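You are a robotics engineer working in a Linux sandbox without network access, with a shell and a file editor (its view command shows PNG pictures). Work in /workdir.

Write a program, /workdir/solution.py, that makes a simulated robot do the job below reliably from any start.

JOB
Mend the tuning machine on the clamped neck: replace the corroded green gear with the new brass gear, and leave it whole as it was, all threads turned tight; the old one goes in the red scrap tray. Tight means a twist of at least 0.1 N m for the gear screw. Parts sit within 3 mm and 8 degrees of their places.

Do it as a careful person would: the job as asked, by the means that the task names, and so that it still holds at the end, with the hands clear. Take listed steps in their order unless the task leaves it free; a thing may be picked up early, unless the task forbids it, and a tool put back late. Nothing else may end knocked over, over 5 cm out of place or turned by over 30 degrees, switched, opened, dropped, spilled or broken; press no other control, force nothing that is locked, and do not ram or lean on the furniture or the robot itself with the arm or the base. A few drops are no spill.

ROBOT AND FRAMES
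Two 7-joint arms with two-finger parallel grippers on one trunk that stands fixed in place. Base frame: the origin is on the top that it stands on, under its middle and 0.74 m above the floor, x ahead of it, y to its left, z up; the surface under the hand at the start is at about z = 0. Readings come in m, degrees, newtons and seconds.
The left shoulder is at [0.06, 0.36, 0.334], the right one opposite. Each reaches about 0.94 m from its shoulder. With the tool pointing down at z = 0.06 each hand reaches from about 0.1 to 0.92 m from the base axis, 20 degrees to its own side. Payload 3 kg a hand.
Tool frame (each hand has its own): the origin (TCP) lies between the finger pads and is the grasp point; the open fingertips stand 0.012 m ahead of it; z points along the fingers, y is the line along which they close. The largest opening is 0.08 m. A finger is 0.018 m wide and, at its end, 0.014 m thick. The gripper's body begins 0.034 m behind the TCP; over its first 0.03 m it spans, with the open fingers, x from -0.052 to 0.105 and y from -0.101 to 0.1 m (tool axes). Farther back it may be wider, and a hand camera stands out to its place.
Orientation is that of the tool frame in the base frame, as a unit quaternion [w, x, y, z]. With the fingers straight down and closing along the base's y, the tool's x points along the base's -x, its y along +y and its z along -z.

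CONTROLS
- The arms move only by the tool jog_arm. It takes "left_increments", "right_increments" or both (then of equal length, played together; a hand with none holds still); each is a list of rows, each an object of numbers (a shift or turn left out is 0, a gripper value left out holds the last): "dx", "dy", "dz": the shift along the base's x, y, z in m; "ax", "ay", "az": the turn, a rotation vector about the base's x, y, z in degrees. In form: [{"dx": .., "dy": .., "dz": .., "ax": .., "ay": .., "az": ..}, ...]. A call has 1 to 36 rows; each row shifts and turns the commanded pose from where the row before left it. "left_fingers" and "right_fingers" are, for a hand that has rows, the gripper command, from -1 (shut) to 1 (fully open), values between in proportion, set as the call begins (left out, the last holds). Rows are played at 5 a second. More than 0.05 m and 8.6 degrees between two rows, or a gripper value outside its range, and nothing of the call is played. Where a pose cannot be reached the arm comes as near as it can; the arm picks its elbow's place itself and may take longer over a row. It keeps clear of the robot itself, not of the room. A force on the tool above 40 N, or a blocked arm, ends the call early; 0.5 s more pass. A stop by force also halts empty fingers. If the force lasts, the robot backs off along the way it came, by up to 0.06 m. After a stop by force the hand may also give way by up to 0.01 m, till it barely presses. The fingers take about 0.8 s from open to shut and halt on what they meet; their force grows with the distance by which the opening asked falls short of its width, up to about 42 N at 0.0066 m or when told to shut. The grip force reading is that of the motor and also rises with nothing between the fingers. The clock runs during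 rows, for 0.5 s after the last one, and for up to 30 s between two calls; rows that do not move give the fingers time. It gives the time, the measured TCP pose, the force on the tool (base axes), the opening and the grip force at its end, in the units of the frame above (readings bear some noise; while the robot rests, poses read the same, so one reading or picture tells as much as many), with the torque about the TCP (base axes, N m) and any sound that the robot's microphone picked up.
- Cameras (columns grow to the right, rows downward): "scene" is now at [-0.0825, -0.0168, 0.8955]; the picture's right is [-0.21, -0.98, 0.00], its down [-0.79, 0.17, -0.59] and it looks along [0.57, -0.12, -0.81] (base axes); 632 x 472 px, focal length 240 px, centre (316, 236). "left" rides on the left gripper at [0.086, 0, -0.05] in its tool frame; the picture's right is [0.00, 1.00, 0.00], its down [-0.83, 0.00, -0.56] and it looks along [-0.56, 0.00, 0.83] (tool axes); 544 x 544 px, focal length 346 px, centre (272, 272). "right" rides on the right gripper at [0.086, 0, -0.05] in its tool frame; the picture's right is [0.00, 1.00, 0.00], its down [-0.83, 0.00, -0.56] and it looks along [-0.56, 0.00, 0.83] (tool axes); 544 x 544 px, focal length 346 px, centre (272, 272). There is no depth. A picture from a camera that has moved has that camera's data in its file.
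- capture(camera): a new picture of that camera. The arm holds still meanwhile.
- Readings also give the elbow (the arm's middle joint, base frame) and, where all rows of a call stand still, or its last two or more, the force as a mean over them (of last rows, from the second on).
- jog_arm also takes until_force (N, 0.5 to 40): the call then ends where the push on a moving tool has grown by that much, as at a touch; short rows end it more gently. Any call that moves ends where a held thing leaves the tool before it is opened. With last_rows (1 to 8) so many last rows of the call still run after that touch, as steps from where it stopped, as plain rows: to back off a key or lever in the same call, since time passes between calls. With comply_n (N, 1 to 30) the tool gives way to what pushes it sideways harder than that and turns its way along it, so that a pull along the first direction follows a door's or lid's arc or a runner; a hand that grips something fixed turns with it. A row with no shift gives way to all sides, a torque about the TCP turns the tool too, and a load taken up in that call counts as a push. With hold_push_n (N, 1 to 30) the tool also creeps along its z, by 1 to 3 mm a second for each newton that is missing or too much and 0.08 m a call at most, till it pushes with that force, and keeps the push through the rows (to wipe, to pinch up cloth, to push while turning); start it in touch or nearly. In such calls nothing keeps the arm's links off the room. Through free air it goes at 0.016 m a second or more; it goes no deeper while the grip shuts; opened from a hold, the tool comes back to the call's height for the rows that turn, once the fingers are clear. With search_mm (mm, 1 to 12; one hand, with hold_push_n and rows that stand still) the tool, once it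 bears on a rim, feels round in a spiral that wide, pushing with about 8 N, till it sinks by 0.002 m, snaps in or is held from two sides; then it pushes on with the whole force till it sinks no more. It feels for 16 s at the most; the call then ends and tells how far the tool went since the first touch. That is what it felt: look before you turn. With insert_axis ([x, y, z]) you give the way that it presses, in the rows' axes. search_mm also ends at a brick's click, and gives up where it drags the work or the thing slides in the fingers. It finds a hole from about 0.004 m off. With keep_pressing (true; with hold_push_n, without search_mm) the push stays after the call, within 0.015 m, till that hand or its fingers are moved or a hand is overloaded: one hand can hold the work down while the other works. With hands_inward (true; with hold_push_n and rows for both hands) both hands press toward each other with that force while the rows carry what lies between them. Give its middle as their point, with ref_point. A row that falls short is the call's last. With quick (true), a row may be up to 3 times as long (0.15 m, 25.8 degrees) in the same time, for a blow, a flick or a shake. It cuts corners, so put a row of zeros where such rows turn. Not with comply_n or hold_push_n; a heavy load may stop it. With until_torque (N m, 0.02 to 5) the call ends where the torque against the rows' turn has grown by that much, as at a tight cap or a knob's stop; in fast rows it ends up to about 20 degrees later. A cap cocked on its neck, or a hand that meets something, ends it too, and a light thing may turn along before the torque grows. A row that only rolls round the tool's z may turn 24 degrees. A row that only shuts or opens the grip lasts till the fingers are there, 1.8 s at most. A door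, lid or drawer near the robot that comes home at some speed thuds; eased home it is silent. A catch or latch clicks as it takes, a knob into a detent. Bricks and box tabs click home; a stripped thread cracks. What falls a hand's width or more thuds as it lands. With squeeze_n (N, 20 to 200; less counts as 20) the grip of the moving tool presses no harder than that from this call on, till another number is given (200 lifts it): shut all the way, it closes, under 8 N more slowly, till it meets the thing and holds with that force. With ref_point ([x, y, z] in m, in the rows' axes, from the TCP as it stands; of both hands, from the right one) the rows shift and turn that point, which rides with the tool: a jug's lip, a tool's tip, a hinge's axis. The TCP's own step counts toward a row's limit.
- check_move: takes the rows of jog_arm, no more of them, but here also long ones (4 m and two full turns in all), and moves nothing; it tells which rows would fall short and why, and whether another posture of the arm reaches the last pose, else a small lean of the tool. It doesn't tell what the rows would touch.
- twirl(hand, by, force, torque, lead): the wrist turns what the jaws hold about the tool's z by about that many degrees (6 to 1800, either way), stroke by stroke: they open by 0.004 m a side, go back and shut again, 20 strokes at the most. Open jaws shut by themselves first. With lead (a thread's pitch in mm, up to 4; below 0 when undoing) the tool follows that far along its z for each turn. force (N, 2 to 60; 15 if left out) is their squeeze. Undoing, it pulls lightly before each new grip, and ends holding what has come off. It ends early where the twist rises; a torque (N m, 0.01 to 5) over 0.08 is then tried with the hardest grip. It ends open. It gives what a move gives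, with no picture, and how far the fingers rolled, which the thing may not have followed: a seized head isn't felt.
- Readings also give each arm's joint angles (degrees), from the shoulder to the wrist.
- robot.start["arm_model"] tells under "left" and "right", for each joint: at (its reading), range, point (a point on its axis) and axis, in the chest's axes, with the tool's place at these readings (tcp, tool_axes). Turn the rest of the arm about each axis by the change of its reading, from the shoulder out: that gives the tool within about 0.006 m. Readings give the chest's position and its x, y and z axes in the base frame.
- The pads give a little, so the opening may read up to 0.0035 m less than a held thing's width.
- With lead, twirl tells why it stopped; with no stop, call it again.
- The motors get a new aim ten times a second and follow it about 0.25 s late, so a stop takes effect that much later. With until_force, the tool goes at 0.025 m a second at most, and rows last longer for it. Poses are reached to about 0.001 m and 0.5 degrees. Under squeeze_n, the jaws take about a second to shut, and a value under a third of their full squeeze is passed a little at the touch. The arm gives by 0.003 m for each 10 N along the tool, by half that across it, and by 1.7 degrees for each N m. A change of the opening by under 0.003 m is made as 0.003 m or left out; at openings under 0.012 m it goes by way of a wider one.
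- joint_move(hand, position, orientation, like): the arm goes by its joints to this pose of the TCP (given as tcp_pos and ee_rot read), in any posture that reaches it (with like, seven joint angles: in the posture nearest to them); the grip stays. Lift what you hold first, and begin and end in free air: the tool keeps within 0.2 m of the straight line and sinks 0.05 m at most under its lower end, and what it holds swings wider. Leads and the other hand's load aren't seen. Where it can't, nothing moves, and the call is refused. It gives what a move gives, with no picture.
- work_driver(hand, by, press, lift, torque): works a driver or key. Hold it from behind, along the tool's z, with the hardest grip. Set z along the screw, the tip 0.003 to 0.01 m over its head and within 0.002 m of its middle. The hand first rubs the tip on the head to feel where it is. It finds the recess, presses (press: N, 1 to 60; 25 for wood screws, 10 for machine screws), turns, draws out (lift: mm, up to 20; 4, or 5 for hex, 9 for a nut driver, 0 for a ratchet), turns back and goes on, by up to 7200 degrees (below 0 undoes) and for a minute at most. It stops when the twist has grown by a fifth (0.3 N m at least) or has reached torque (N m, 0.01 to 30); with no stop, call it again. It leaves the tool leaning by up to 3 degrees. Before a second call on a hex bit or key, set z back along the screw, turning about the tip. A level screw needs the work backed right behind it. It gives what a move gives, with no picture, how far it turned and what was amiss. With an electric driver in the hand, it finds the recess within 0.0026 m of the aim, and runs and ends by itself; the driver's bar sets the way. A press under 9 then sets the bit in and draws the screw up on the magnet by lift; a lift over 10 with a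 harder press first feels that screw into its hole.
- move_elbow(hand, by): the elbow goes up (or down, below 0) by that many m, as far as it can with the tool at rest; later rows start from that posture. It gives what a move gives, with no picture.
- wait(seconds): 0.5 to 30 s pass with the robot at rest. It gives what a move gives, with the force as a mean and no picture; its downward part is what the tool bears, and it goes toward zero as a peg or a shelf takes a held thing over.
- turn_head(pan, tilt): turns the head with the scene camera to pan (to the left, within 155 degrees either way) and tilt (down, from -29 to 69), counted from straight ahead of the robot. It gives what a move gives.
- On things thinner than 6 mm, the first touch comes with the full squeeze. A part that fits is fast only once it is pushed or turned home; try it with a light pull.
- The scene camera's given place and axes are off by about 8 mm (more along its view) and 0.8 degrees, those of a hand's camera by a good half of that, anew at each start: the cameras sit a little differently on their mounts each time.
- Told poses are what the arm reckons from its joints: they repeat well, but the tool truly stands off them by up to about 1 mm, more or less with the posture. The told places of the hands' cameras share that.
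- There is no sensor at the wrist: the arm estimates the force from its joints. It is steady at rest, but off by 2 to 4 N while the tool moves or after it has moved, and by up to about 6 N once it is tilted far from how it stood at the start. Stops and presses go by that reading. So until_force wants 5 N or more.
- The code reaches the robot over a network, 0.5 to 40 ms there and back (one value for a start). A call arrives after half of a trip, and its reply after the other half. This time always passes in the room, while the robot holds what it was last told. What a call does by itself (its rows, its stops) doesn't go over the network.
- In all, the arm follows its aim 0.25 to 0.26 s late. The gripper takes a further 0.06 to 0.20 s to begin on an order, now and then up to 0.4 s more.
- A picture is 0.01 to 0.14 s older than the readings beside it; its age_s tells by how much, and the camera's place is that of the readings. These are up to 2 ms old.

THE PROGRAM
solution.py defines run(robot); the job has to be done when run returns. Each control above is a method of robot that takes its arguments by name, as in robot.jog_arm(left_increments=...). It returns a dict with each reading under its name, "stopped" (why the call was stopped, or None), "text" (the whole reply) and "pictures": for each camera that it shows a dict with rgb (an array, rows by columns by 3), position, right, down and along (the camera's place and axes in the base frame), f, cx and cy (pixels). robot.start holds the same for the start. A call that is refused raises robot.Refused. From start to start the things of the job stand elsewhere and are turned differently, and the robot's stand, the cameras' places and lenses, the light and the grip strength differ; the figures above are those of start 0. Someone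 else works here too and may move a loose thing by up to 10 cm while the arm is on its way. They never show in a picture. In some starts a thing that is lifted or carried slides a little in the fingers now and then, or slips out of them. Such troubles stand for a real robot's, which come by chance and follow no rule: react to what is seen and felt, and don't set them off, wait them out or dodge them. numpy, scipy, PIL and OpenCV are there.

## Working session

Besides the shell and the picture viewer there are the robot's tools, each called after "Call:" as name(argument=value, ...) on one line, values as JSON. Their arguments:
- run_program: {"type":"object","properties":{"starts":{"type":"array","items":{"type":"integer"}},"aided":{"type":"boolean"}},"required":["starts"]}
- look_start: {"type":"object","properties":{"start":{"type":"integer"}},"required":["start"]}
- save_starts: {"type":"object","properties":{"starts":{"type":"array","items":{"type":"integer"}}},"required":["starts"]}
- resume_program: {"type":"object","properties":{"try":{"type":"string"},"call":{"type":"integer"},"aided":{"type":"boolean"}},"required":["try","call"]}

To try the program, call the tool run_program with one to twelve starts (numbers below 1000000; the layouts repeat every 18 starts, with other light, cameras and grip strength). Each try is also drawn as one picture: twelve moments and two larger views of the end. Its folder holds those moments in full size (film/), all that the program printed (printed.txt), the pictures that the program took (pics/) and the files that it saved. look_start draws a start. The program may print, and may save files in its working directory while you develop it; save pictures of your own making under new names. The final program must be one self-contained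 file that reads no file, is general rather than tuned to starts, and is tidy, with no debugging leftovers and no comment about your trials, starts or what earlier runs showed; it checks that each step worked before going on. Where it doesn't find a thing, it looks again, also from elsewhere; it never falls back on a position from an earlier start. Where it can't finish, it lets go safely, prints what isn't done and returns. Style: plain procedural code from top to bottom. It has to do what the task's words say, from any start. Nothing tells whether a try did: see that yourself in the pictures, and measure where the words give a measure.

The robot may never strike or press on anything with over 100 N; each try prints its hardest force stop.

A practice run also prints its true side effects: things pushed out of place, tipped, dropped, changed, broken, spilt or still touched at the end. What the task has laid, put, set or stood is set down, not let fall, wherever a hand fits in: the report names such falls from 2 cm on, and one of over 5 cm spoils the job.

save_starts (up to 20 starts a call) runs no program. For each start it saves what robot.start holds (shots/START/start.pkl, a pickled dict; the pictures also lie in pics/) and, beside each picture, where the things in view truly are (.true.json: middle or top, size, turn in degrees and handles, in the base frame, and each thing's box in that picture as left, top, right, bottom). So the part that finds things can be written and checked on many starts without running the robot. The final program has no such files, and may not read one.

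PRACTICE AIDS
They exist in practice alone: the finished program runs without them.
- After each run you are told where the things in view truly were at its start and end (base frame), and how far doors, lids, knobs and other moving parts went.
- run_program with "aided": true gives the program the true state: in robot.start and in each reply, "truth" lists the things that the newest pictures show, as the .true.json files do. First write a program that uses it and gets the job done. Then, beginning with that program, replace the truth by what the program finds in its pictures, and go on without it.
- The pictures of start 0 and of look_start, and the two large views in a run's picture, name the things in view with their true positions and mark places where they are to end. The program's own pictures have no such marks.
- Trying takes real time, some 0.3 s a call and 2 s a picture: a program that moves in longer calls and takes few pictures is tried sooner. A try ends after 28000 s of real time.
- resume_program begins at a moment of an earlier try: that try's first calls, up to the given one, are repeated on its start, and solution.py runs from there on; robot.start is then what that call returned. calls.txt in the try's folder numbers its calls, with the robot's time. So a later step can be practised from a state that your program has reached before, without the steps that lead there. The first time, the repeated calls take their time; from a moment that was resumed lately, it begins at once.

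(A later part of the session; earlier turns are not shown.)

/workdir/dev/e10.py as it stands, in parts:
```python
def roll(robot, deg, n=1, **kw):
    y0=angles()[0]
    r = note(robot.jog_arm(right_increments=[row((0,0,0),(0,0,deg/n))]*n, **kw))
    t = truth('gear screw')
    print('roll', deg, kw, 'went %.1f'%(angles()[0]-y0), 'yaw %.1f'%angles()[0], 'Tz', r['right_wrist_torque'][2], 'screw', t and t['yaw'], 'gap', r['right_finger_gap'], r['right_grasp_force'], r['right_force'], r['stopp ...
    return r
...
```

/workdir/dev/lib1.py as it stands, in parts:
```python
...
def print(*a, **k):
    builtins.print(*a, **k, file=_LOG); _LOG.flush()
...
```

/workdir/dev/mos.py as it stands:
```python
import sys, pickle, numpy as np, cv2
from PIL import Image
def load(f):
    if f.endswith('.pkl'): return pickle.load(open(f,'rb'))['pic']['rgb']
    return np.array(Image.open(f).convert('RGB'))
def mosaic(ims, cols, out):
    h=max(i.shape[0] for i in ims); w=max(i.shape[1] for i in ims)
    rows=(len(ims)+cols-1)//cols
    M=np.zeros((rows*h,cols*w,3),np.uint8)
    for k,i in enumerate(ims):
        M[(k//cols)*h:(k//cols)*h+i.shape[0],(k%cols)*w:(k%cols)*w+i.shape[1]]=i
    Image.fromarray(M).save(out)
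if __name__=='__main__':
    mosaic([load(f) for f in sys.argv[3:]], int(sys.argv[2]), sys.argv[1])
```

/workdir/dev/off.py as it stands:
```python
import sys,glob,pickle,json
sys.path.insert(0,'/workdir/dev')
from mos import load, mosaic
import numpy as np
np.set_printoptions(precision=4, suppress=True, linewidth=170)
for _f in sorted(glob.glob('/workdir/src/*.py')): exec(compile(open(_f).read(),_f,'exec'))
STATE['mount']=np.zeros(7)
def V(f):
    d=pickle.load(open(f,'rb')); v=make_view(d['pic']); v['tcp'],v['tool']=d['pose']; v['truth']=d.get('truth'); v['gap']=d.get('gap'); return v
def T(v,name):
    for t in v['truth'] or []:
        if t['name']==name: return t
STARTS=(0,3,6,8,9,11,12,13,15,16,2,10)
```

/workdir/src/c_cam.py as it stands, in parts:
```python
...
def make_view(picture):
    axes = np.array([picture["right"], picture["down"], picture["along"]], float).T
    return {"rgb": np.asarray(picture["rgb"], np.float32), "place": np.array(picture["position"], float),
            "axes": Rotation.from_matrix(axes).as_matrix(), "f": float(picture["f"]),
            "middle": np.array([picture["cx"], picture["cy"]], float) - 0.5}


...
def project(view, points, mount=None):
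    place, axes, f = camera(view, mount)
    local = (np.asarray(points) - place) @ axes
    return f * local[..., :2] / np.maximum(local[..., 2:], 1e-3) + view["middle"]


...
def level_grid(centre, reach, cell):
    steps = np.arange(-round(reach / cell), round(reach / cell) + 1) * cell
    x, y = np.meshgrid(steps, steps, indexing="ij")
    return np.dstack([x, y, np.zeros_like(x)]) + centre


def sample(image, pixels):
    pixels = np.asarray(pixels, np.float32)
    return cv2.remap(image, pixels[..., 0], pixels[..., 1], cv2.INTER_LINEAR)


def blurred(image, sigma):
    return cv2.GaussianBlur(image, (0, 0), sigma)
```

```bash
cd /workdir && cat > /tmp/ba.py <<'E'
exec(open('/workdir/dev/off.py').read())
MOD=np.array([[x+a,y+b,0] for x in (0,0.046) for y in (0,0.070) for a in (-0.015,0.015) for b in (-0.026,0.0188)])
CELL=0.00025
def green(v):
    r,g,b=np.moveaxis(blurred(v['rgb'],1.0),2,0)
    return ((g-r)/(g+r+20)>0.15)&((g-b)/(g+b+20)>0.04)
def gblob(v,G):
    m=green(v).astype(np.uint8); q=project(v,G); yy,xx=np.nonzero(m)
    rad=0.03*v['f']/np.linalg.norm(v['place']-G)
    k=np.hypot(xx-q[0],yy-q[1])<rad
    h=cv2.convexHull(np.c_[xx[k],yy[k]].astype(np.int32)); M=cv2.moments(h)
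    return np.array([M['m10'],M['m01']])/M['m00']
def dots(v,c):
    g=level_grid(c,0.08,CELL)
    L=np.log(sample(v['rgb'].mean(2),project(v,g))+15)
    L=blurred(L,1.0)
    hat=cv2.morphologyEx(L,cv2.MORPH_BLACKHAT,cv2.getStructuringElement(cv2.MORPH_ELLIPSE,(17,17)))
    return g,blurred(hat,2.5)-blurred(hat,7)
def observe(v,G,reach):
    c=G+[0.023,0.03,0]; g,D=dots(v,c); n=int(reach/CELL)
    idx=np.round((MOD+G-g[0,0])[:,:2]/CELL).astype(int)
    Dm=np.clip(cv2.dilate(D,np.ones((3,3))),0,0.08)
    tot=sum(Dm[i-n:i+n+1,j-n:j+n+1] for i,j in idx)
    sh=np.array(np.unravel_index(blurred(tot,1.5).argmax(),tot.shape))-n
    out=[]
    for k,(i,j) in enumerate(idx+sh):
        w=D[i-5:i+6,j-5:j+6]; a,b=np.unravel_index(w.argmax(),w.shape)
        if w[a,b]<0.03 or min(a,b)<1 or max(a,b)>9: continue
        da=(w[a+1,b]-w[a-1,b])/(2*(2*w[a,b]-w[a+1,b]-w[a-1,b])); db=(w[a,b+1]-w[a,b-1])/(2*(2*w[a,b]-w[a,b+1]-w[a,b-1]))
        out.append((k,project(v,g[i,j]+np.array([a-5+da,b-5+db,0])*CELL)))
    return out
allp=[]; mounts={}
for s in STARTS:
    vs=[V(f'/workdir/runs/017_start{s}/c{k}.pkl') for k in range(10)]
    G0=np.array(T(vs[0],'corroded green gear')['centre'])
    STATE['mount']=np.zeros(7)
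    px=[gblob(v,G0) for v in vs]
    f=least_squares(lambda x: np.concatenate([project(v,x[3:],np.r_[x[:3],0,0,0,0])-q for v,q in zip(vs,px)]+[x[:3]/0.004]),np.r_[0,0,0,G0],loss='soft_l1',f_scale=2,x_scale=0.001)
    STATE['mount'][:3]=f.x[:3]; G=f.x[3:]-[0,0,0.005]; c0=np.round(f.x[:3]*1e3,1),np.round((f.x[3:]-G0)*1e3,1); G0[2]=0.062
    P=MOD+G
    for reach in (0.006,0.003,0.001):
        obs=[observe(v,G,reach) for v in vs]
        def res(x):
            P=x[7:].reshape(-1,3); r=[]
            for v,o in zip(vs,obs):
                if not o: continue
                q=project(v,P[[k for k,_ in o]],x[:7])
                r.append((q-np.array([p for _,p in o])).ravel())
            return np.concatenate(r+[((P-MOD-np.mean(P-MOD,0))/0.002).ravel()])
        f=least_squares(res,np.r_[STATE['mount'],P.ravel()],loss='cauchy',f_scale=0.7,x_scale=0.001)
        STATE['mount']=f.x[:7]; P=f.x[7:].reshape(-1,3); G=np.median(P-MOD,0)
    r=f.fun[:-48].reshape(-1,2); e=np.hypot(*r.T); k=0; per=[]
    for o in obs: per.append(np.median(e[k:k+len(o)])); k+=len(o)
    print(s,*c0,'t',np.round(f.x[:3]*1e3,1),'w',np.round(np.degrees(f.x[3:6]),2),'f %.4f'%(f.x[6]),'n',len(e),(e<1.5).sum(),np.round(per,1),'off',np.round((G-G0)*1e3,2))
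    allp.append(P-G); mounts[s]=(f.x[:7],G)
A=np.array(allp)
print(np.round(np.c_[np.median(A,0),A.std(0)]*1e3,2)); pickle.dump(mounts,open('/workdir/dev/mounts.pkl','wb'))
E
python /tmp/ba.py
```

```text
0 [ 1.7 -1.7  5.6] [ 1.2 -1.9 -8.1] t [ 0.6 -0.1 -7.2] w [0.06 0.2  0.21] f 0.0008 n 129 107 [0.3 2.  0.4 0.5 0.4 0.3 0.3 0.5 2.9 1.1] off [ 1.09 -0.35 -2.11]
3 [-2.7 -3.2  5.2] [-0.2 -0.7 -4.5] t [-1.8 -3.7 -3.6] w [-0.22 -0.45 -0.2 ] f 0.0094 n 137 134 [0.3 1.3 0.2 0.8 0.5 0.3 0.4 0.3 0.2 0.3] off [-0.21  0.21 -0.56]
6 [4.1 1.8 0.4] [-0.7 -1.  -3.2] t [ 4.2  2.4 -1.1] w [ 0.15 -0.12  0.31] f -0.0022 n 127 120 [0.3 0.3 0.3 0.2 0.2 0.2 0.2 0.9 0.4 0.2] off [-0.68 -0.3  -1.56]
8 [-1.3 -2.   9.7] [ 0.1 -1.7 -6.2] t [-2.4 -1.5 -1.8] w [ 0.01  0.34 -0.02] f 0.0065 n 135 126 [1.  0.4 0.5 0.3 0.4 0.6 0.5 0.9 0.3 0.4] off [-0.36 -0.82 -1.53]
9 [-3.2  2.2 10.1] [-0.9  0.5 -4. ] t [-3.7  0.6  0.2] w [-0.67  0.11  0.7 ] f 0.0084 n 134 112 [0.4 0.9 0.4 1.5 0.6 0.3 0.5 1.8 0.4 0.5] off [-0.77  1.42 -0.08]
11 [0.7 1.9 6.4] [ 0.7 -1.9 -6. ] t [ 0.4  0.7 -4.3] w [-0.5  -0.    0.04] f 0.0074 n 139 111 [1.7 0.4 0.5 0.9 1.7 0.6 0.5 0.8 0.8 0.5] off [-0.17 -0.74 -0.45]
12 [ 3.5  1.1 20.1] [ 0.6 -0.7 -5.2] t [ 4.1  1.  11. ] w [-0.13 -0.21 -0.46] f -0.0074 n 137 128 [0.2 1.4 0.3 0.9 0.8 0.4 0.7 0.9 0.2 0.8] off [ 0.07  0.4  -0.57]
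13 [ 0.2 -0.8 11. ] [ 1.3 -1.4 -6. ] t [0.5 0.3 2.3] w [ 0.35 -0.2  -0.02] f 0.0015 n 145 139 [0.4 0.7 0.3 0.3 0.3 0.2 0.5 0.3 0.6 1.2] off [ 0.52 -0.15 -0.99]
15 [-0.5 -0.   7.7] [ 0.5 -2.6 -5.6] t [-0.  -0.2 -3.7] w [-0.17 -0.38  0.14] f 0.0001 n 131 128 [0.4 1.5 0.4 0.8 0.3 0.2 0.4 0.4 0.3 0.4] off [ 0.19 -1.57 -1.19]
16 [-1.  -3.5 28.4] [ 1.6 -2.4 -9. ] t [-1.9 -2.3 14.9] w [-0.13 -0.02 -0.06] f -0.0062 n 136 130 [0.7 1.  0.3 0.8 0.8 0.6 0.7 0.7 0.4 0.4] off [-0.25 -0.19 -0.18]
2 [ 5.7 -3.  13.2] [ 2.1 -3.7 -8.8] t [7.8 0.7 1.6] w [ 0.66 -0.71  0.78] f 0.0059 n 121 114 [1.1 1.2 0.7 0.3 1.2 0.3 0.4 0.5 0.9 0.9] off [ 0.57 -0.58 -0.21]
10 [-4.8  3.6 10.1] [ 0.5 -0.1 -2.2] t [-4.1  4.1 10.2] w [ 0.2  -0.26  0.03] f -0.0009 n 135 134 [0.4 0.6 0.4 0.8 0.3 0.2 0.2 0.6 0.2 0.3] off [ 0.26  0.33 -0.68]
[[-15.03 -25.99   0.03   0.4    0.23   0.15]
 [-15.03  18.95   0.06   0.19   0.19   0.1 ]
 [ 14.86 -25.99  -0.09   0.33   0.22   0.09]
 [ 14.96  18.87   0.03   0.08   0.07   0.04]
 [-14.87  43.96   0.19   0.17   0.22   0.11]
 [-14.97  88.78   0.14   0.29   0.3    0.24]
 [ 15.01  44.01   0.01   0.07   0.09   0.07]
 [ 15.08  88.82  -0.08   0.29   0.21   0.19]
 [ 31.   -26.06  -0.04   0.28   0.24   0.17]
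 [ 30.99  18.83  -0.01   0.07   0.08   0.03]
 [ 60.74 -26.05  -0.05   0.29   0.4    0.22]
 [ 60.91  18.8   -0.01   0.19   0.15   0.17]
 [ 31.09  43.95  -0.05   0.08   0.08   0.1 ]
 [ 31.1   88.81  -0.11   0.3    0.25   0.16]
 [ 60.95  43.89   0.     0.25   0.12   0.15]
 [ 61.07  88.75  -0.14   0.36   0.32   0.16]]
```

```bash
cd /workdir && cat >> /tmp/ba.py <<'E'
E
sed -e 's/^for s in STARTS:/for s in (0,9,11,2,16):/' -e '/^A=np.array/,$d' /tmp/ba.py > /tmp/ba2.py && cat >> /tmp/ba2.py <<'E'
    for k,(v,o) in enumerate(zip(vs,obs)):
        idx=[i for i,_ in o]; px=np.array([p for _,p in o])
        g=least_squares(lambda x:(project(v,P[idx]+x)-px).ravel(),np.zeros(3),loss='cauchy',f_scale=0.5,x_scale=0.001)
        print('   ',k,len(o),np.round(g.x*1e3,1),'res %.2f'%np.median(np.hypot(*g.fun.reshape(-1,2).T)),pickle.load(open(f'/workdir/runs/017_start{s}/c{k}.pkl','rb'))['pic']['age_s'], np.round(v['tool'].T@(v['place']-v['tcp'])*1e3,1))
E
python /tmp/ba2.py | cut -c1-120
```

```text
0 [ 1.7 -1.7  5.6] [ 1.2 -1.9 -8.1] t [ 0.6 -0.1 -7.2] w [0.06 0.2  0.21] f 0.0008 n 129 107 [0.3 2.  0.4 0.5 0.4 0.3 0.
    0 14 [ 0.1  0.3 -0.5] res 0.17 0.033 [ 85.1  -0.2 -49.6]
    1 8 [ 0.1 -0.3  1. ] res 0.21 0.042 [ 85.6   0.3 -49.7]
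    2 12 [-0.1 -0.2  0.5] res 0.28 0.027 [ 85.8  -0.3 -49.5]
    3 8 [-0.2 -0.2  0.2] res 0.21 0.033 [ 85.8  -0.3 -49.2]
    4 15 [-0.1 -0.2  0.1] res 0.20 0.027 [ 86.6  -0.5 -49.4]
    5 16 [0.1 0.  0.1] res 0.18 0.047 [ 86.1  -0.4 -49.6]
    6 11 [-0.1  0.   0. ] res 0.18 0.021 [ 86.9   0.1 -49.4]
    7 16 [ 0.1  0.1 -0.2] res 0.22 0.027 [ 86.8   0.2 -49.1]
    8 13 [-1.4  0.1 -0.1] res 0.13 0.031 [ 85.9   0.2 -49.4]
    9 16 [-0.3 -0.2 -0.4] res 0.27 0.029 [ 85.8  -0.8 -49.5]
9 [-3.2  2.2 10.1] [-0.9  0.5 -4. ] t [-3.7  0.6  0.2] w [-0.67  0.11  0.7 ] f 0.0084 n 134 112 [0.4 0.9 0.4 1.5 0.6 0.3
    0 11 [ 0.1 -0.1  0.2] res 0.18 0.095 [ 85.9   0.4 -49. ]
    1 5 [-0.9  0.4  0.8] res 0.34 0.09 [ 86.8  -0.5 -48.9]
    2 16 [-0.2 -0.1  0.2] res 0.38 0.087 [ 87.1   0.3 -49. ]
    3 13 [-1.  -0.4  0.1] res 0.42 0.083 [ 87.    0.5 -48.7]
    4 12 [-0.2  0.   0. ] res 0.31 0.072 [ 85.8   1.4 -49. ]
    5 16 [ 0.2 -0.1  0.2] res 0.28 0.08 [ 85.8   0.8 -49. ]
    6 13 [0.1 0.1 0.2] res 0.29 0.078 [ 85.1   0.  -49. ]
    7 16 [ 0.1 -0.7 -0.1] res 0.29 0.065 [ 85.5  -0.1 -48.9]
    8 16 [ 0.2  0.1 -0.2] res 0.23 0.071 [ 84.8  -0.6 -49.9]
    9 16 [-0.1  0.1 -0.4] res 0.39 0.094 [ 84.9   0.7 -49.2]
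11 [0.7 1.9 6.4] [ 0.7 -1.9 -6. ] t [ 0.4  0.7 -4.3] w [-0.5  -0.    0.04] f 0.0074 n 139 111 [1.7 0.4 0.5 0.9 1.7 0.6 0
    0 14 [0.1 0.7 0.5] res 0.31 0.115 [ 84.9  -1.  -49.4]
    1 6 [-0.   0.1  0.1] res 0.29 0.091 [ 85.6  -0.6 -49. ]
    2 16 [ 0.  -0.2 -0.2] res 0.35 0.114 [ 86.3  -1.  -49.1]
    3 11 [-0.  -0.2  0.3] res 0.35 0.09 [ 86.3  -0.6 -48.8]
    4 15 [-0.8 -0.7  0.2] res 0.41 0.104 [ 87.2   0.1 -48.7]
    5 16 [-0.1 -0.4  1. ] res 0.27 0.087 [ 86.9   0.2 -49.1]
    6 14 [-0.1  0.1 -0. ] res 0.27 0.111 [ 86.6   0.4 -48.9]
    7 15 [ 0.1 -0.2 -0.3] res 0.36 0.098 [ 85.9   1.  -48.8]
    8 16 [ 0.   0.4 -0.1] res 0.28 0.119 [ 85.7   0.6 -49.3]
    9 16 [-0.1 -0.1 -0.2] res 0.44 0.101 [ 86.   -0.2 -48.7]
2 [ 5.7 -3.  13.2] [ 2.1 -3.7 -8.8] t [7.8 0.7 1.6] w [ 0.66 -0.71  0.78] f 0.0059 n 121 114 [1.1 1.2 0.7 0.3 1.2 0.3 0.
    0 9 [ 0.1  0.6 -0.3] res 0.27 0.045 [ 84.8   0.  -49.5]
    1 10 [-0.2  0.2 -0.2] res 0.44 0.05 [ 85.7   0.6 -48.7]
    2 13 [ 0.1 -0.1 -0.6] res 0.24 0.041 [ 85.5  -0.2 -49. ]
    3 11 [ 0.2  0.1 -0.2] res 0.24 0.042 [ 85.3  -0.3 -48.9]
    4 12 [ 0.5  0.  -0.3] res 0.29 0.031 [ 86.3  -0.9 -48.7]
    5 14 [0.1 0.1 0. ] res 0.16 0.052 [ 86.3  -1.1 -48.9]
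    6 13 [-0.  -0.   0.2] res 0.24 0.034 [ 87.   -0.3 -48.8]
    7 14 [-0.1 -0.1  0. ] res 0.29 0.047 [ 86.7  -0.1 -48.9]
    8 13 [ 0.1 -0.4  0.3] res 0.35 0.026 [ 85.8  -0.1 -48.4]
    9 12 [ 0.1  0.3 -0.1] res 0.44 0.038 [ 85.3  -0.9 -49.2]
16 [-1.  -3.5 28.4] [ 1.6 -2.4 -9. ] t [-1.9 -2.3 14.9] w [-0.13 -0.02 -0.06] f -0.0062 n 136 130 [0.7 1.  0.3 0.8 0.8 0
    0 15 [-0.  -0.3  0.2] res 0.20 0.024 [ 86.1  -0.2 -48.9]
    1 5 [-0.4  0.   0.3] res 1.15 0.052 [ 86.7  -0.6 -49.6]
    2 13 [ 0.1  0.  -0.2] res 0.14 0.046 [ 86.7   0.  -49.2]
    3 13 [-0.3  0.2  0.1] res 0.21 0.027 [ 86.9   0.1 -49.2]
    4 14 [ 0.3  0.1 -0.2] res 0.39 0.032 [ 86.2   0.7 -48.7]
    5 16 [-0.  -0.2  0.6] res 0.21 0.033 [ 86.1   0.8 -49.1]
    6 13 [0.  0.2 0.1] res 0.38 0.052 [ 85.5   0.1 -49.3]
    7 15 [ 0.3 -0.3  0.4] res 0.31 0.043 [ 85.2   0.1 -49.3]
    8 16 [ 0.  -0.1  0. ] res 0.27 0.023 [ 84.9   0.2 -49.4]
    9 16 [-0.1  0.1 -0.1] res 0.32 0.054 [ 85.4   0.6 -49.4]
```

```bash
cd /workdir && python - <<'E'
exec(open('/workdir/dev/off.py').read())
for s in (0,9,11,2,16):
    st=pickle.load(open(f'shots/{s}/start.pkl','rb')); out=[]
    for h in ('right','left'):
        v=make_view(st['pictures'][h]); q=st[h+'_ee_rot']; R=Rotation.from_quat([*q[1:],q[0]]).as_matrix()
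        out.append(np.round((v['place']-st[h+'_tcp_pos']-R@[0.086,0,-0.05])*1e3,1))
    print(s,out)
    for k in ['s0','s1','s2','s3']+[f'c{k}' for k in range(10)]:
        v=V(f'runs/017_start{s}/{k}.pkl')
        if s in (9,11): print('   ',k,np.round((v['place']-v['tcp']-v['tool']@[0.086,0,-0.05])*1e3,1), np.round(Rotation.from_matrix(v['tool'].T@v['axes']).as_euler('xyz',degrees=True),2))
E
cat start0/pics/000_right.json
```

```text
0 [array([ 0.4, -0.5, -0.7]), array([ 0. , -0.2, -0.2])]
9 [array([-1. ,  0.4, -1. ]), array([-0.2,  0.8, -0.7])]
    s0 [-0.7  0.4 -1. ] [-34.14  -0.02  89.96]
    s1 [-0.7  0.4 -0.9] [-34.15  -0.12  89.95]
    s2 [-1.2  0.5 -1.4] [-34.27  -0.03  89.95]
    s3 [-0.7  0.  -0.8] [-34.2   -0.06  89.81]
    c0 [-0.5  0.4 -0.9] [-34.11  -0.09  89.98]
    c1 [-0.9  0.3 -1.1] [-34.22  -0.04  89.9 ]
    c2 [-1.1  0.3 -1. ] [-34.2   -0.02  90.01]
    c3 [-1.1  0.1 -1.3] [-34.18  -0.01  89.98]
    c4 [-1.4  0.2 -1. ] [-34.24   0.04  89.93]
    c5 [-0.8  0.2 -1. ] [-34.27   0.    89.83]
    c6 [-0.9  0.3 -1. ] [-34.21   0.03  89.95]
    c7 [-0.5 -0.  -1.1] [-34.23   0.03  89.9 ]
    c8 [-0.9  0.6 -0.7] [-34.22  -0.06  89.87]
    c9 [-0.7  0.4 -1.2] [-34.24  -0.08  89.85]
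11 [array([ 0. , -0.7, -0.9]), array([-0.7, -0.7,  0.1])]
    s0 [ 0.1 -0.5 -1.3] [-34.24   0.14  89.99]
    s1 [ 0.3 -1.1 -0.8] [-34.18   0.02  89.98]
    s2 [ 0.  -0.7 -1.2] [-34.23   0.12  89.89]
    s3 [-0.1 -0.8 -1.1] [-34.32   0.03  89.94]
    c0 [ 0.6 -1.  -1.1] [-34.14   0.03  89.9 ]
    c1 [-0.2 -0.7 -1. ] [-34.16   0.07  89.93]
    c2 [-0.3 -1.  -0.9] [-34.24   0.04  90.07]
    c3 [-0.1 -0.6 -1.2] [-34.26   0.11  90.01]
    c4 [-0.1 -1.2 -1.3] [-34.34   0.03  89.99]
    c5 [-0.2 -0.9 -0.9] [-34.24   0.01  90.05]
    c6 [ 0.4 -0.6 -1.1] [-34.28  -0.11  89.98]
    c7 [ 0.  -1.  -1.2] [-34.23  -0.07  90.06]
    c8 [ 0.1 -0.6 -0.8] [-34.18  -0.1   90.  ]
    c9 [ 0.2 -0.7 -1.1] [-34.24   0.    89.96]
2 [array([ 0.7,  0. , -1.1]), array([ 0.5, -0.4,  0.1])]
16 [array([-0.8,  0.1, -1.1]), array([-0.6,  0.5,  0.1])]
{"position": [0.2797, -0.3944, 0.3898], "right": [0.0007, 1.0, 0.0018], "down": [0.8254, -0.0016, 0.5645], "along": [0.5644, 0.0011, -0.8254], "f": 346.1, "cx": 272.0, "cy": 272.0, "age_s": 0.022}
```

```bash
cd /workdir && python - <<'E'
exec(open('/workdir/dev/off.py').read())
M=pickle.load(open('dev/mounts.pkl','rb'))
def ortho(s,k,z,c,reach,cell,grid=0.01):
    STATE['mount'],G=M[s]; v=V(f'runs/017_start{s}/{k}.pkl')
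    o=np.array([G[0]+c[0],G[1]+c[1],z]); g=level_grid(o,reach,cell); im=np.clip(sample(v['rgb'],project(v,g))*1.3,0,255).astype(np.uint8).copy()
    n=im.shape[0]//2
    for t in np.arange(-0.4,0.4,grid):
        i=int(round((t-c[0])/cell))+n; j=int(round((t-c[1])/cell))+n
        if 0<=i<2*n: cv2.line(im,(0,i),(12,i),(0,255,255)); cv2.putText(im,'%d'%round(t*1e3),(13,i+4),0,0.35,(0,255,255))
        if 0<=j<2*n: cv2.line(im,(j,0),(j,12),(0,255,255)); cv2.putText(im,'%d'%round(t*1e3),(j-10,24),0,0.35,(0,255,255))
        for u in np.arange(-0.4,0.4,grid):
            jj=int(round((u-c[1])/cell))+n
            if 0<=i<2*n and 0<=jj<2*n: im[i,jj]=(255,0,255)
    return im
ims=[ortho(6,'c0',0.067,(0,0.01),0.125,0.00033,0.01),ortho(6,'s2',0.075,(0,-0.08),0.125,0.00033,0.02)]
STATE['mount'],G=M[6]
def crop(s,k,box,f):
    v=V(f'runs/017_start{s}/{k}.pkl'); return cv2.resize(np.clip(v['rgb'][box[1]:box[3],box[0]:box[2]]*1.6,0,255).astype(np.uint8),None,fx=f,fy=f,interpolation=cv2.INTER_CUBIC)
ims+= [crop(6,'c2',(0,60,378,440),2), cv2.resize(load('runs/008_start1/p2.pkl')[160:280,424:544],None,fx=6.3,fy=6.3,interpolation=cv2.INTER_CUBIC)]
mosaic(ims,2,'/tmp/m1.png')
E
```

```text
(no output)
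```

View /tmp/m1.png

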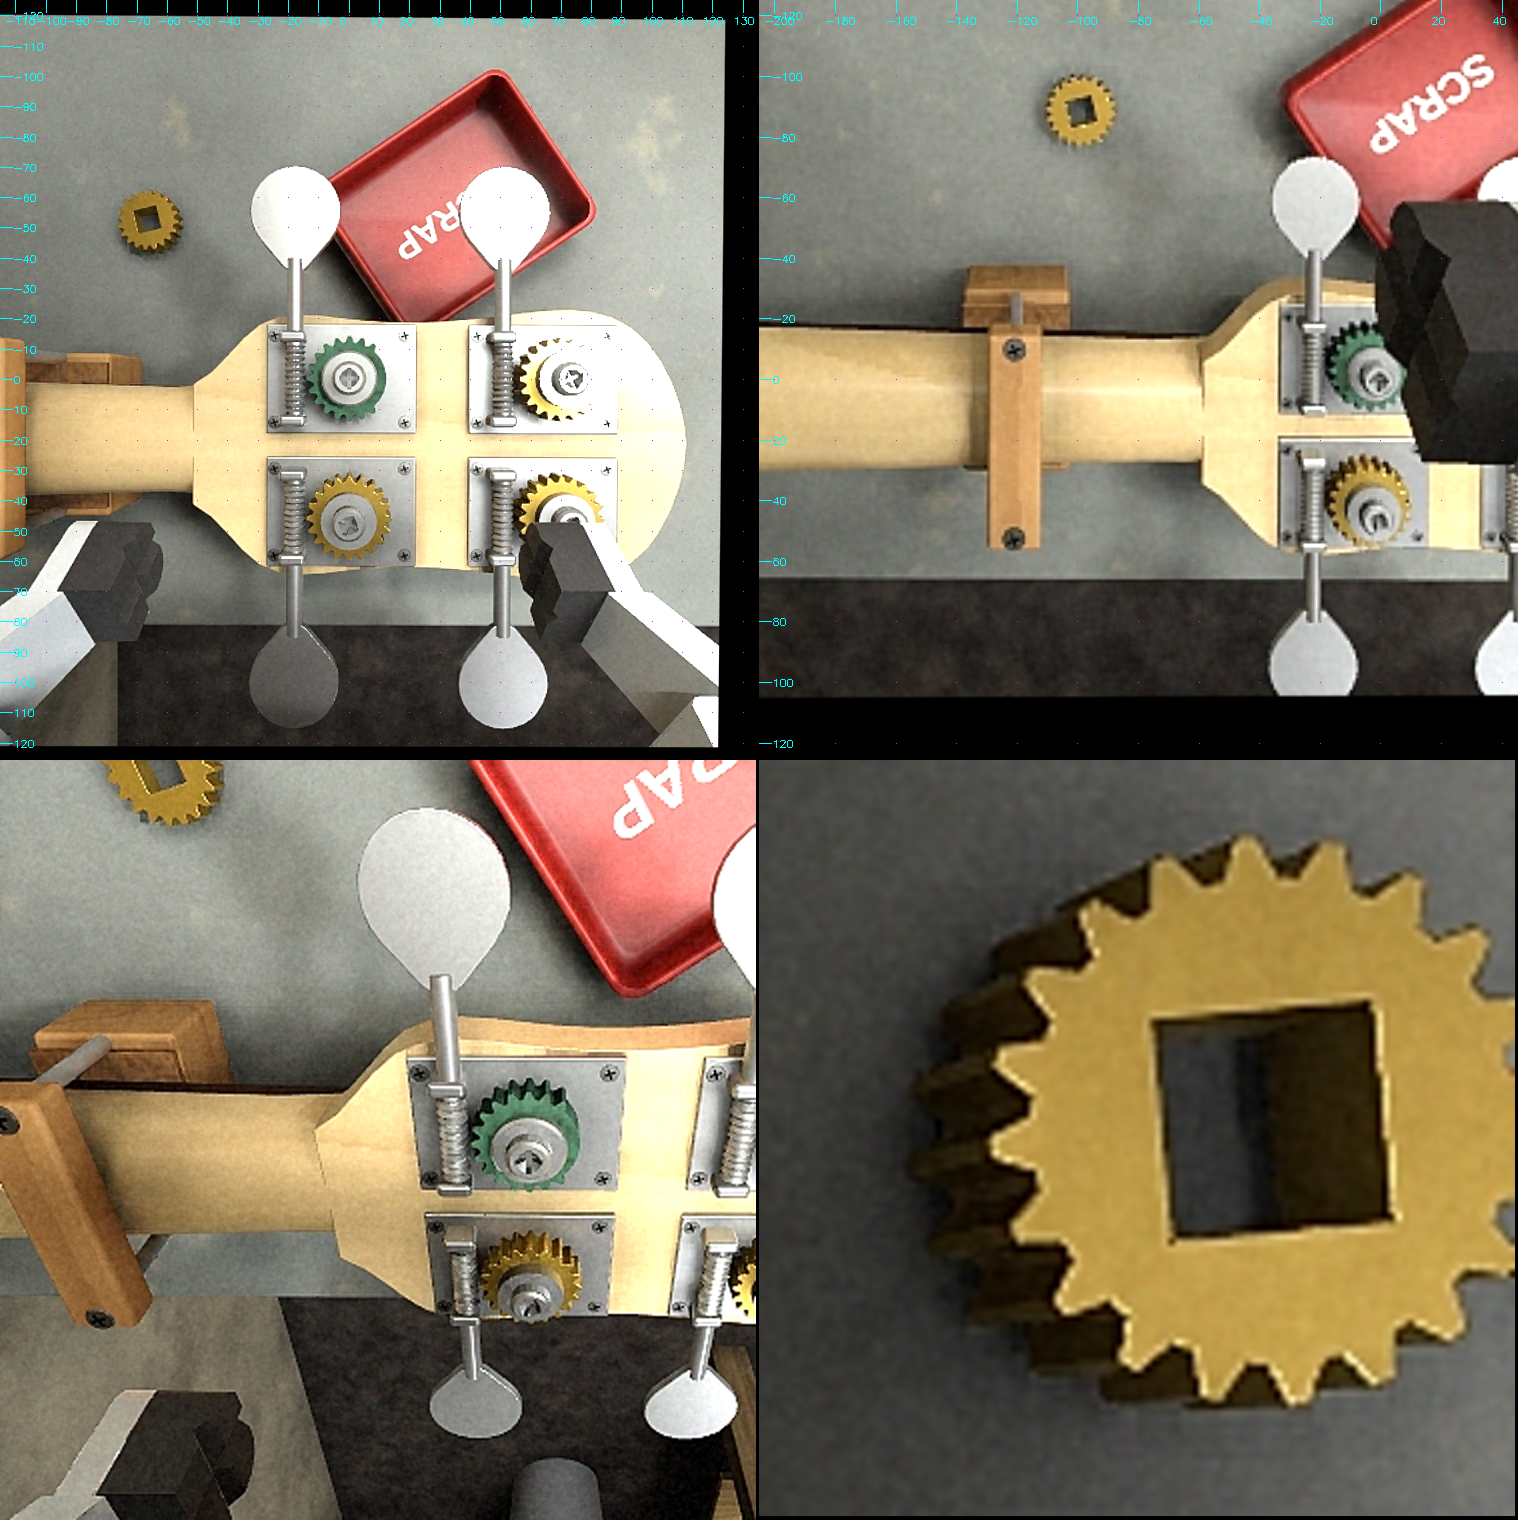

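```bash
cd /workdir && cat > src/a_head.py <<'E'
"""Replace the corroded green gear of a tuning machine with the new brass one.

The right hand does the work and its camera does the looking. Lengths are in
metres, angles in degrees, places in the base frame unless said otherwise.
A pose is a pair (place, axes). The machine's frame has its origin on the table
under the green gear's post, with y along the neck toward the head's end.
"""
import cv2
import numpy as np
from scipy.optimize import least_squares
from scipy.spatial.transform import Rotation

UP = np.array([0.0, 0.0, 1.0])

# The hand, in its tool frame.
FINGERTIP = 0.012
CAMERA_PLACE = np.array([0.086, 0.0, -0.05])
CAMERA_LEAN = 34.25  # with the tool tilted by this much the camera looks straight down
YAW_RANGE = (-55, 195)  # well inside the wrist's limits

# The parts' sizes.
GEAR_RADIUS, GEAR_ROOT, GEAR_HOLE, GEAR_THICK, GEAR_TEETH = 0.014, 0.012, 0.011, 0.008, 20
WASHER_RADIUS, WASHER_HOLE, WASHER_THICK = 0.009, 0.0033, 0.004
HEAD_RADIUS, HEAD_THICK, SHANK_RADIUS, SHANK_LENGTH, PITCH = 0.0055, 0.004, 0.003, 0.009, 0.001
TRAY_FLOOR, TRAY_RIM = 0.004, 0.022

# The headstock, in the machine's frame: its four posts, and the small screws that hold their plates.
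PLATE_TOP = 0.062
POSTS = np.array([[x, y, 0.0] for x in (0, 0.046) for y in (0, 0.070)])
PLATE_SCREWS = np.array([post + [x, y, 0.0] for post in POSTS for x in (-0.015, 0.015) for y in (-0.026, 0.0188)])

STATE = {}  # the robot's latest readings and what has been measured of the room


def unit(v):
    return np.asarray(v, float) / np.linalg.norm(v)


def turned(axis, degrees):
    return Rotation.from_euler(axis, degrees, degrees=True).as_matrix()


def wrapped(angle, period):
    return (angle + period / 2) % period - period / 2


def flat_distance(a, b):
    return np.linalg.norm((np.asarray(a) - b)[..., :2], axis=-1)


def heading(axes):
    return np.degrees(np.arctan2(axes[1, 0], axes[0, 0]))


def lean(axes):
    """The angle between a part's own axis and the upright."""
    return np.degrees(np.arccos(np.clip(axes[2, 2], -1, 1)))

E
cat > src/c_cam.py <<'E'

# ------------------------------------------------------------------ the camera

def make_view(picture, gap):
    axes = np.array([picture["right"], picture["down"], picture["along"]], float).T
    axes = Rotation.from_matrix(axes).as_matrix()
    tool = axes @ turned("xz", [-CAMERA_LEAN, 90]).T
    place = np.array(picture["position"], float)
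    return {"rgb": np.asarray(picture["rgb"], np.float32) * STATE["white"], "place": place, "axes": axes,
            "f": float(picture["f"]), "middle": np.array([picture["cx"], picture["cy"]], float) - 0.5,
            "tool": tool, "tcp": place - tool @ CAMERA_PLACE, "gap": gap}


def camera(view, mount=None):
    """Place and axes of a view, corrected for how the camera truly sits on the hand."""
    mount = STATE["mount"] if mount is None else mount
    return view["place"] + view["axes"] @ mount[:3], view["axes"] @ Rotation.from_rotvec(mount[3:]).as_matrix()


def project(view, points, mount=None):
    place, axes = camera(view, mount)
    local = (np.asarray(points) - place) @ axes
    return view["f"] * local[..., :2] / np.maximum(local[..., 2:], 1e-3) + view["middle"]


def rays(view, pixels):
    place, axes = camera(view)
    flat = (np.asarray(pixels, float) - view["middle"]) / view["f"]
    return place, np.concatenate([flat, np.ones_like(flat[..., :1])], -1) @ axes.T


def on_level(view, pixels, z):
    """Where the pixels' rays meet the level z."""
    place, way = rays(view, pixels)
    return place + way * (z - place[2]) / np.minimum(way[..., 2:], -1e-6)


def crossing(views, pixels):
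    """The point nearest to one ray of each view, and by how many pixels it misses them."""
    left, right = np.zeros((3, 3)), np.zeros(3)
    for view, pixel in zip(views, pixels):
        place, way = rays(view, pixel)
        across = np.eye(3) - np.outer(unit(way), unit(way))
        left, right = left + across, right + across @ place
    point = np.linalg.lstsq(left, right, rcond=None)[0]
    return point, max(np.linalg.norm(project(view, point) - pixel) for view, pixel in zip(views, pixels))


def level_grid(centre, reach, cell):
    steps = np.arange(-round(reach / cell), round(reach / cell) + 1) * cell
    x, y = np.meshgrid(steps, steps, indexing="ij")
    return np.dstack([x, y, np.zeros_like(x)]) + centre


def sample(image, pixels):
    """The image's values at a 2-D array of pixel positions; 0 outside it."""
    pixels = np.asarray(pixels, np.float32)
    return cv2.remap(np.asarray(image, np.float32), pixels[..., 0], pixels[..., 1], cv2.INTER_LINEAR)


def blurred(image, sigma):
    return cv2.GaussianBlur(image, (0, 0), sigma)


def disc(diameter):
    return cv2.getStructuringElement(cv2.MORPH_ELLIPSE, (diameter, diameter))


def corners(box):
    return np.array([[x, y, z] for x in box[0:2] for y in box[2:4] for z in box[4:6]])


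def finger_boxes(gap):
    """The fingers as boxes (x from, to, y from, to, z from, to) in the tool frame."""
    boxes = []
    for half, thick, back, front in ((0.009, 0.014, -0.006, FINGERTIP), (0.011, 0.027, -0.036, -0.006)):
        for side in (-1, 1):
            boxes.append((-half, half, *sorted((side * gap / 2, side * (gap / 2 + thick))), back, front))
    return boxes


def unhidden(view):
    """1 where the picture shows the room, 0 where it shows the fingers."""
    if "unhidden" not in view:
        mask = np.ones(view["rgb"].shape[:2], np.uint8)
        for box in finger_boxes(view["gap"]):
            outline = project(view, view["tcp"] + corners(box) @ view["tool"].T)
            cv2.fillConvexPoly(mask, cv2.convexHull(np.round(outline).astype(np.int32)), 0)
        view["unhidden"] = cv2.erode(mask, disc(7), borderValue=0).astype(np.float32)
    return view["unhidden"]


def colour(view, name):
    """A mask of the picture's green, red or yellow places."""
    red, green, blue = np.moveaxis(blurred(view["rgb"], 0.8), 2, 0)

    def over(a, b):
        return (a - b) / (a + b + 20)

    if name == "green":
        return (over(green, red) > 0.13) & (over(green, blue) > 0.03)
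    if name == "red":
        return (over(red, green) > 0.16) & (over(green, blue) < 0.3 * over(red, green))
    return (over(green, blue) > 0.12) & (over(red, green) > -0.03) & (over(red, green) < 0.7 * over(green, blue))


def blobs(mask, join, least):
    """The pixels of each patch of a mask, largest first; patches up to join pixels apart count as one."""
    mask = mask.astype(np.uint8)
    count, labels = cv2.connectedComponents(cv2.dilate(mask, disc(join)))
    sizes = np.bincount(labels[mask > 0], minlength=count)
    return [np.argwhere((labels == k) & (mask > 0))[:, ::-1].astype(np.float32)
            for k in np.argsort(-sizes) if sizes[k] >= least]


def outline_middle(pixels):
    moments = cv2.moments(cv2.convexHull(pixels))
    return np.array([moments["m10"], moments["m01"]]) / moments["m00"] if moments["m00"] else pixels.mean(0)

E
cat > src/d_fit.py <<'E'

# ------------------------------------------------- fitting parts to the pictures
# A shape is an array with a row for each point on the part's edges: its place, its direction,
# the normals of the two faces that meet there, and 1 where the edge shows only as a silhouette.

def ring_edges(outline, z, up):
    """The edges of a flat face with this outline (anticlockwise round the material), facing up (1) or down (-1)."""
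    ahead = np.roll(outline, -1, 0)
    along = (ahead - outline) / np.linalg.norm(ahead - outline, axis=1)[:, None]
    zero = np.zeros(len(outline))
    return np.column_stack([(outline + ahead) / 2, zero + z, along, zero, along[:, 1], -along[:, 0], zero,
                            zero, zero, zero + up, zero])


def circle(radius, count):
    angles = np.arange(count) * 2 * np.pi / count
    return radius / np.cos(np.pi / count) * np.column_stack([np.cos(angles), np.sin(angles)])


def side_edges(radius, levels, count=24):
    """The lines along a cylinder's side, of which two at a time show as its silhouette."""
    faces = np.column_stack([circle(np.cos(np.pi / count), count), np.zeros(count)])
    return np.array([[*(radius * unit(a + b) + z * UP), *UP, *a, *b, 1]
                     for a, b in zip(faces, np.roll(faces, -1, 0)) for z in levels])


def gear_shape():
    """About the gear's middle, with the square hole along x and y."""
    tooth = ((-0.34, GEAR_ROOT), (-0.09, GEAR_RADIUS), (0.09, GEAR_RADIUS), (0.34, GEAR_ROOT))
    polar = np.array([((k + part) * 2 * np.pi / GEAR_TEETH, r) for k in range(GEAR_TEETH) for part, r in tooth])
    teeth = polar[:, 1:] * np.column_stack([np.cos(polar[:, 0]), np.sin(polar[:, 0])])
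    side = np.column_stack([np.linspace(-0.5, 0.5, 13)[:-1], np.full(12, 0.5)]) * GEAR_HOLE
    square = np.vstack([side @ turned("z", -90 * k)[:2, :2].T for k in range(4)])
    return np.vstack([ring_edges(teeth, GEAR_THICK / 2, 1), ring_edges(square, GEAR_THICK / 2, 1),
                      ring_edges(teeth, -GEAR_THICK / 2, -1)[::3]])


def washer_shape():
    """About the washer's middle; the hole is left out, since the screw may hide it."""
    return np.vstack([ring_edges(circle(WASHER_RADIUS - 0.0002, 48), WASHER_THICK / 2, 1),
                      ring_edges(circle(WASHER_RADIUS - 0.0002, 40), -WASHER_THICK / 2, -1),
                      side_edges(WASHER_RADIUS, (-0.001, 0.001))])


def head_shape():
    """About the middle of the screw's head, with z pointing away from the shank."""
    return np.vstack([ring_edges(circle(HEAD_RADIUS - 0.0003, 36), HEAD_THICK / 2, 1),
                      ring_edges(circle(HEAD_RADIUS, 30), -HEAD_THICK / 2, -1),
                      side_edges(HEAD_RADIUS, (-0.001, 0, 0.001))])


def screw_shape():
    tip = -HEAD_THICK / 2 - SHANK_LENGTH
    return np.vstack([head_shape(), side_edges(SHANK_RADIUS, np.linspace(tip + 0.001, tip + 0.007, 8)),
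                      ring_edges(circle(SHANK_RADIUS - 0.0003, 16), tip, -1)])


GEAR, WASHER, HEAD, SCREW = gear_shape(), washer_shape(), head_shape(), screw_shape()


def edge_image(view):
    """For each pixel the colour gradients' products xx, xy and yy, and whether it shows the room."""
    if "edges" not in view:
        levels = blurred(np.log(view["rgb"] + 20), 0.8)
        x, y = (cv2.Sobel(levels, cv2.CV_32F, *order, scale=1 / 8) for order in ((1, 0), (0, 1)))
        view["edges"] = np.dstack([(x * x).mean(2), (x * y).mean(2), (y * y).mean(2), unhidden(view)])
    return view["edges"]


def edge_scores(shape, views, places, axes):
    """For each of many poses, how well the shape's visible edges lie on edges of the pictures (0 to about 1)."""
    def carried(columns):
        return shape[:, columns:columns + 3] @ np.swapaxes(axes, -1, -2)

    points = places[:, None] + carried(0)
    along, one, other = carried(3), carried(6), carried(9)
    total, count = 0, 0
    for view in views:
        sight = camera(view)[0] - points
        first, second = (sight * one).sum(-1) > 0, (sight * other).sum(-1) > 0
        pixels = project(view, points)
        way = project(view, points + 1e-4 * along) - pixels
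        x, y = np.moveaxis(way / (np.linalg.norm(way, axis=-1, keepdims=True) + 1e-9), -1, 0)
        xx, xy, yy, shown = np.moveaxis(sample(edge_image(view), pixels), -1, 0)
        lengthwise = np.maximum(xx * x * x + 2 * xy * x * y + yy * y * y, 0)
        contrast = np.sqrt(np.maximum(xx + yy - lengthwise, 0)) - np.sqrt(lengthwise)
        visible = np.where(shape[:, 12] > 0, first != second, first | second)
        total = total + (visible * shown * contrast / (np.abs(contrast) + 0.04)).sum(1)
        count = count + (visible * (0.3 + 0.7 * shown)).sum(1)
    return total / count


def fit_shape(shape, views, pose, shift, turn=(0, 0, 0), tries=1500):
    """The best pose within these shifts along and turns about the base's axes, and its score."""
    random = np.random.default_rng(0)
    span = np.r_[shift, np.radians(turn)]
    best = np.zeros((1, 6))
    for narrowing in (1, 0.35, 0.2, 0.1, 0.05, 0.025):
        count = tries if narrowing == 1 else 320
        moves = best[np.arange(count) % len(best)] + random.uniform(-1, 1, (count, 6)) * span * narrowing
        moves = np.vstack([best, np.clip(moves, -span, span)])
        places, axes = pose[0] + moves[:, :3], Rotation.from_rotvec(moves[:, 3:]).as_matrix() @ pose[1]
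        scores = edge_scores(shape, views, places, axes)
        order = np.argsort(-scores)
        best = moves[order[:8 if narrowing > 0.3 else 2]]
    return (places[order[0]], axes[order[0]]), scores[order[0]]

E
cat > src/e_find.py <<'E'

# ------------------------------------------------------ measuring the headstock

def machine_to_base(points):
    return STATE["origin"] + np.asarray(points) @ turned("z", STATE["yaw"]).T


def base_to_machine(points):
    return (np.asarray(points) - STATE["origin"]) @ turned("z", STATE["yaw"])


def green_rings(view):
    """The pixel at the middle of each green patch that has the size of a gear on its post."""
    found = []
    for pixels in blobs(colour(view, "green"), 7, 25):
        flat = on_level(view, pixels, PLATE_TOP + GEAR_THICK)[:, :2].astype(np.float32)
        width, length = sorted(cv2.minAreaRect(flat * 1000)[1])
        if 17 < width and length < 45:
            found.append(outline_middle(pixels))
    return found


def plate_screws_seen(view, reach, swing=0):
    """Numbers and pixels of the plate screws, sought as a pattern of dark dots within reach of where it is expected."""
    cell = 0.00025
    grid = level_grid(machine_to_base(PLATE_SCREWS.mean(0) + PLATE_TOP * UP), 0.085, cell)
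    pixels = project(view, grid)
    levels = blurred(np.log(sample(view["rgb"].mean(2), pixels) + 15), 1.0)
    dark = cv2.morphologyEx(levels, cv2.MORPH_BLACKHAT, disc(17))
    dots = (blurred(dark, 2.5) - blurred(dark, 7)) * sample(unhidden(view), pixels)
    votes, n, best = np.clip(cv2.dilate(dots, disc(3)), 0, 0.08), round(reach / cell), (-1, None)
    for yaw in np.arange(-swing, swing + 1):
        cells = np.round((machine_to_base(PLATE_SCREWS @ turned("z", yaw).T) - grid[0, 0])[:, :2] / cell).astype(int)
        total = blurred(sum(votes[i - n:i + n + 1, j - n:j + n + 1] for i, j in cells), 1.5)
        if total.max() > best[0]:
            best = total.max(), cells + np.unravel_index(total.argmax(), total.shape) - n
    numbers, found = [], []
    for number, (i, j) in enumerate(best[1]):
        near = dots[i - 5:i + 6, j - 5:j + 6]
        a, b = np.unravel_index(near.argmax(), near.shape)
        if near[a, b] > 0.03 and 0 < a < 10 and 0 < b < 10:
            fine = [(after - before) / (2 * (2 * peak - before - after) + 1e-9)
                    for before, peak, after in (near[a - 1:a + 2, b], near[a, b - 1:b + 2])]
            numbers.append(number)
            found.append(project(view, grid[i + a - 5, j + b - 5] + np.r_[fine, 0] * cell))
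    return numbers, np.reshape(found, (-1, 2))


def calibrate(views):
    """Fit the machine's frame and the camera's seat on the hand to close views; True if they agree."""
    gear_middle = (PLATE_TOP + GEAR_THICK * 0.75) * UP
    rings = []
    for view in views:
        expected = project(view, STATE["origin"] + gear_middle)
        near = [pixel for pixel in green_rings(view) if np.linalg.norm(pixel - expected) < 100]
        rings += [(view, near[0])] if near else []
    if len(rings) < 4:
        return False

    def ring_misses(x):
        mount = np.r_[x[:3], 0, 0, 0]
        misses = [project(view, np.r_[x[3:], 0] + gear_middle, mount) - pixel for view, pixel in rings]
        return np.concatenate(misses + [x[:3] / 0.004])

    rough = least_squares(ring_misses, np.r_[0, 0, 0, STATE["origin"][:2]], loss="soft_l1", f_scale=2, x_scale=1e-3).x
    STATE.update(mount=np.r_[rough[:3], 0, 0, 0], origin=np.r_[rough[3:], 0], yaw=0.0)

    def screw_misses(x, seen):
        screws = x[6:9] + (PLATE_SCREWS + PLATE_TOP * UP) @ turned("z", np.degrees(x[9])).T
        return np.concatenate([(project(view, screws[numbers], x[:6]) - pixels).ravel()
                               for view, (numbers, pixels) in zip(views, seen)] + [x[3:6] / 0.02])

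    for reach, swing in ((0.006, 25), (0.003, 1), (0.0015, 0)):
        seen = [plate_screws_seen(view, reach, swing) for view in views]
        start = np.r_[STATE["mount"], STATE["origin"], np.radians(STATE["yaw"])]
        start = least_squares(screw_misses, start, args=(seen,), loss="soft_l1", x_scale=1e-3).x
        fit = least_squares(screw_misses, start, args=(seen,), loss="cauchy", f_scale=0.7, x_scale=1e-3)
        STATE.update(mount=fit.x[:6], origin=fit.x[6:9], yaw=np.degrees(fit.x[9]))
    agreeing = np.linalg.norm(fit.fun[:-3].reshape(-1, 2), axis=1) < 1.5
    return agreeing.sum() >= 6 * len(views) and agreeing.mean() > 0.65


def post_seen(view):
    """The foot of the post as this very view shows it, which cancels the arm's error in this posture."""
    numbers, pixels = plate_screws_seen(view, 0.0015)
    shift = np.zeros(3)
    if len(numbers) >= 5:
        screws = machine_to_base(PLATE_SCREWS[numbers] + PLATE_TOP * UP)
        shift = least_squares(lambda x: np.r_[(project(view, screws + x) - pixels).ravel(), x / 0.001], shift,
                              loss="cauchy", f_scale=0.7, x_scale=1e-3).x
    return STATE["origin"] + PLATE_TOP * UP + shift

E
cat > dev/off.py <<'E'
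import sys,glob,pickle,json,time
sys.path.insert(0,'/workdir/dev')
from mos import load, mosaic
import numpy as np
np.set_printoptions(precision=4, suppress=True, linewidth=170)
for _f in sorted(glob.glob('/workdir/src/*.py')): exec(compile(open(_f).read(),_f,'exec'))
def reset(): STATE.update(mount=np.zeros(6),white=np.ones(3,np.float32))
reset()
def V(f):
    d=pickle.load(open(f,'rb')); v=make_view(d['pic'],d.get('gap') or 0.08); v['read']=d['pose']; v['truth']=d.get('truth'); return v
def T(v,name):
    for t in v['truth'] or []:
        if t['name']==name: return t
STARTS=(0,3,6,8,9,11,12,13,15,16,2,10)
def overlay(v,items,centre,half=50,zoom=4,gain=1.5):
    q=np.round(project(v,centre)).astype(int); pad=np.pad(np.clip(v['rgb']*gain,0,255).astype(np.uint8),((300,300),(300,300),(0,0)))
    q=np.clip(q,-200,700)
    im=cv2.resize(pad[300+q[1]-half:300+q[1]+half,300+q[0]-half:300+q[0]+half],None,fx=zoom,fy=zoom,interpolation=cv2.INTER_CUBIC)
    for (shape,pose),col in zip(items,[(255,0,0),(0,255,255),(255,0,255),(0,0,255)]):
        P=pose[0]+shape[:,:3]@pose[1].T; s=camera(v)[0]-P; a=(s*(shape[:,6:9]@pose[1].T)).sum(1)>0; b=(s*(shape[:,9:12]@pose[1].T)).sum(1)>0
        for p in project(v,P[np.where(shape[:,12]>0,a!=b,a|b)]): cv2.circle(im,tuple(np.round((p-q+half+0.5)*zoom-0.5).astype(int).tolist()),1,col,-1)
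    return im
E
cat > /tmp/t1.py <<'E'
exec(open('/workdir/dev/off.py').read())
cal={}; ims=[]
for s in STARTS:
    reset(); t0=time.time()
    v=V(f'/workdir/runs/017_start{s}/s0.pkl'); G0=np.array(T(v,'corroded green gear')['centre'])
    m=np.median(v['rgb'][60:360,150:400].reshape(-1,3),0); STATE['white']=(m.mean()/m).astype(np.float32)
    v=V(f'/workdir/runs/017_start{s}/s0.pkl')
    rs=[on_level(v,p,0.068) for p in green_rings(v)]
    vs=[V(f'/workdir/runs/017_start{s}/c{k}.pkl') for k in (0,2,3,4,5,6,7,9)]
    STATE['origin']=np.r_[min(rs,key=lambda p:np.linalg.norm(p-G0))[:2],0]
    ok=calibrate(vs); top=STATE['origin']+PLATE_TOP*UP
    (w,_),sw=fit_shape(WASHER,vs,(top+0.010*UP,np.eye(3)),(0.002,0.002,0.002))
    (h,_),sh=fit_shape(HEAD,vs,(top+0.014*UP,np.eye(3)),(0.002,0.002,0.002))
    print(s,np.round(m),len(rs),ok,np.round(STATE['mount'][:3]*1e3,1),np.round((STATE['origin']-G0*[1,1,0])*1e3,1),'yaw %.2f'%STATE['yaw'],'washer',np.round((w-top)*1e3,2),'%.2f'%sw,'head',np.round((h-top)*1e3,2),'%.2f'%sh,'%.1fs'%(time.time()-t0))
    cal[s]=dict(STATE)
    if s in (6,12,16):
        for k in (0,2,3,5): ims.append(overlay(vs[k],[(WASHER,(w,np.eye(3))),(HEAD,(h,np.eye(3)))],w))
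pickle.dump(cal,open('/workdir/dev/cal.pkl','wb')); mosaic(ims,4,'/tmp/m1.png')
E
python /tmp/t1.py
```

```text
Traceback (most recent call last):
  File "/tmp/t1.py", line 10, in <module>
    STATE['origin']=np.r_[min(rs,key=lambda p:np.linalg.norm(p-G0))[:2],0]
                          ~~~^^^^^^^^^^^^^^^^^^^^^^^^^^^^^^^^^^^^^^
ValueError: min() iterable argument is empty
```

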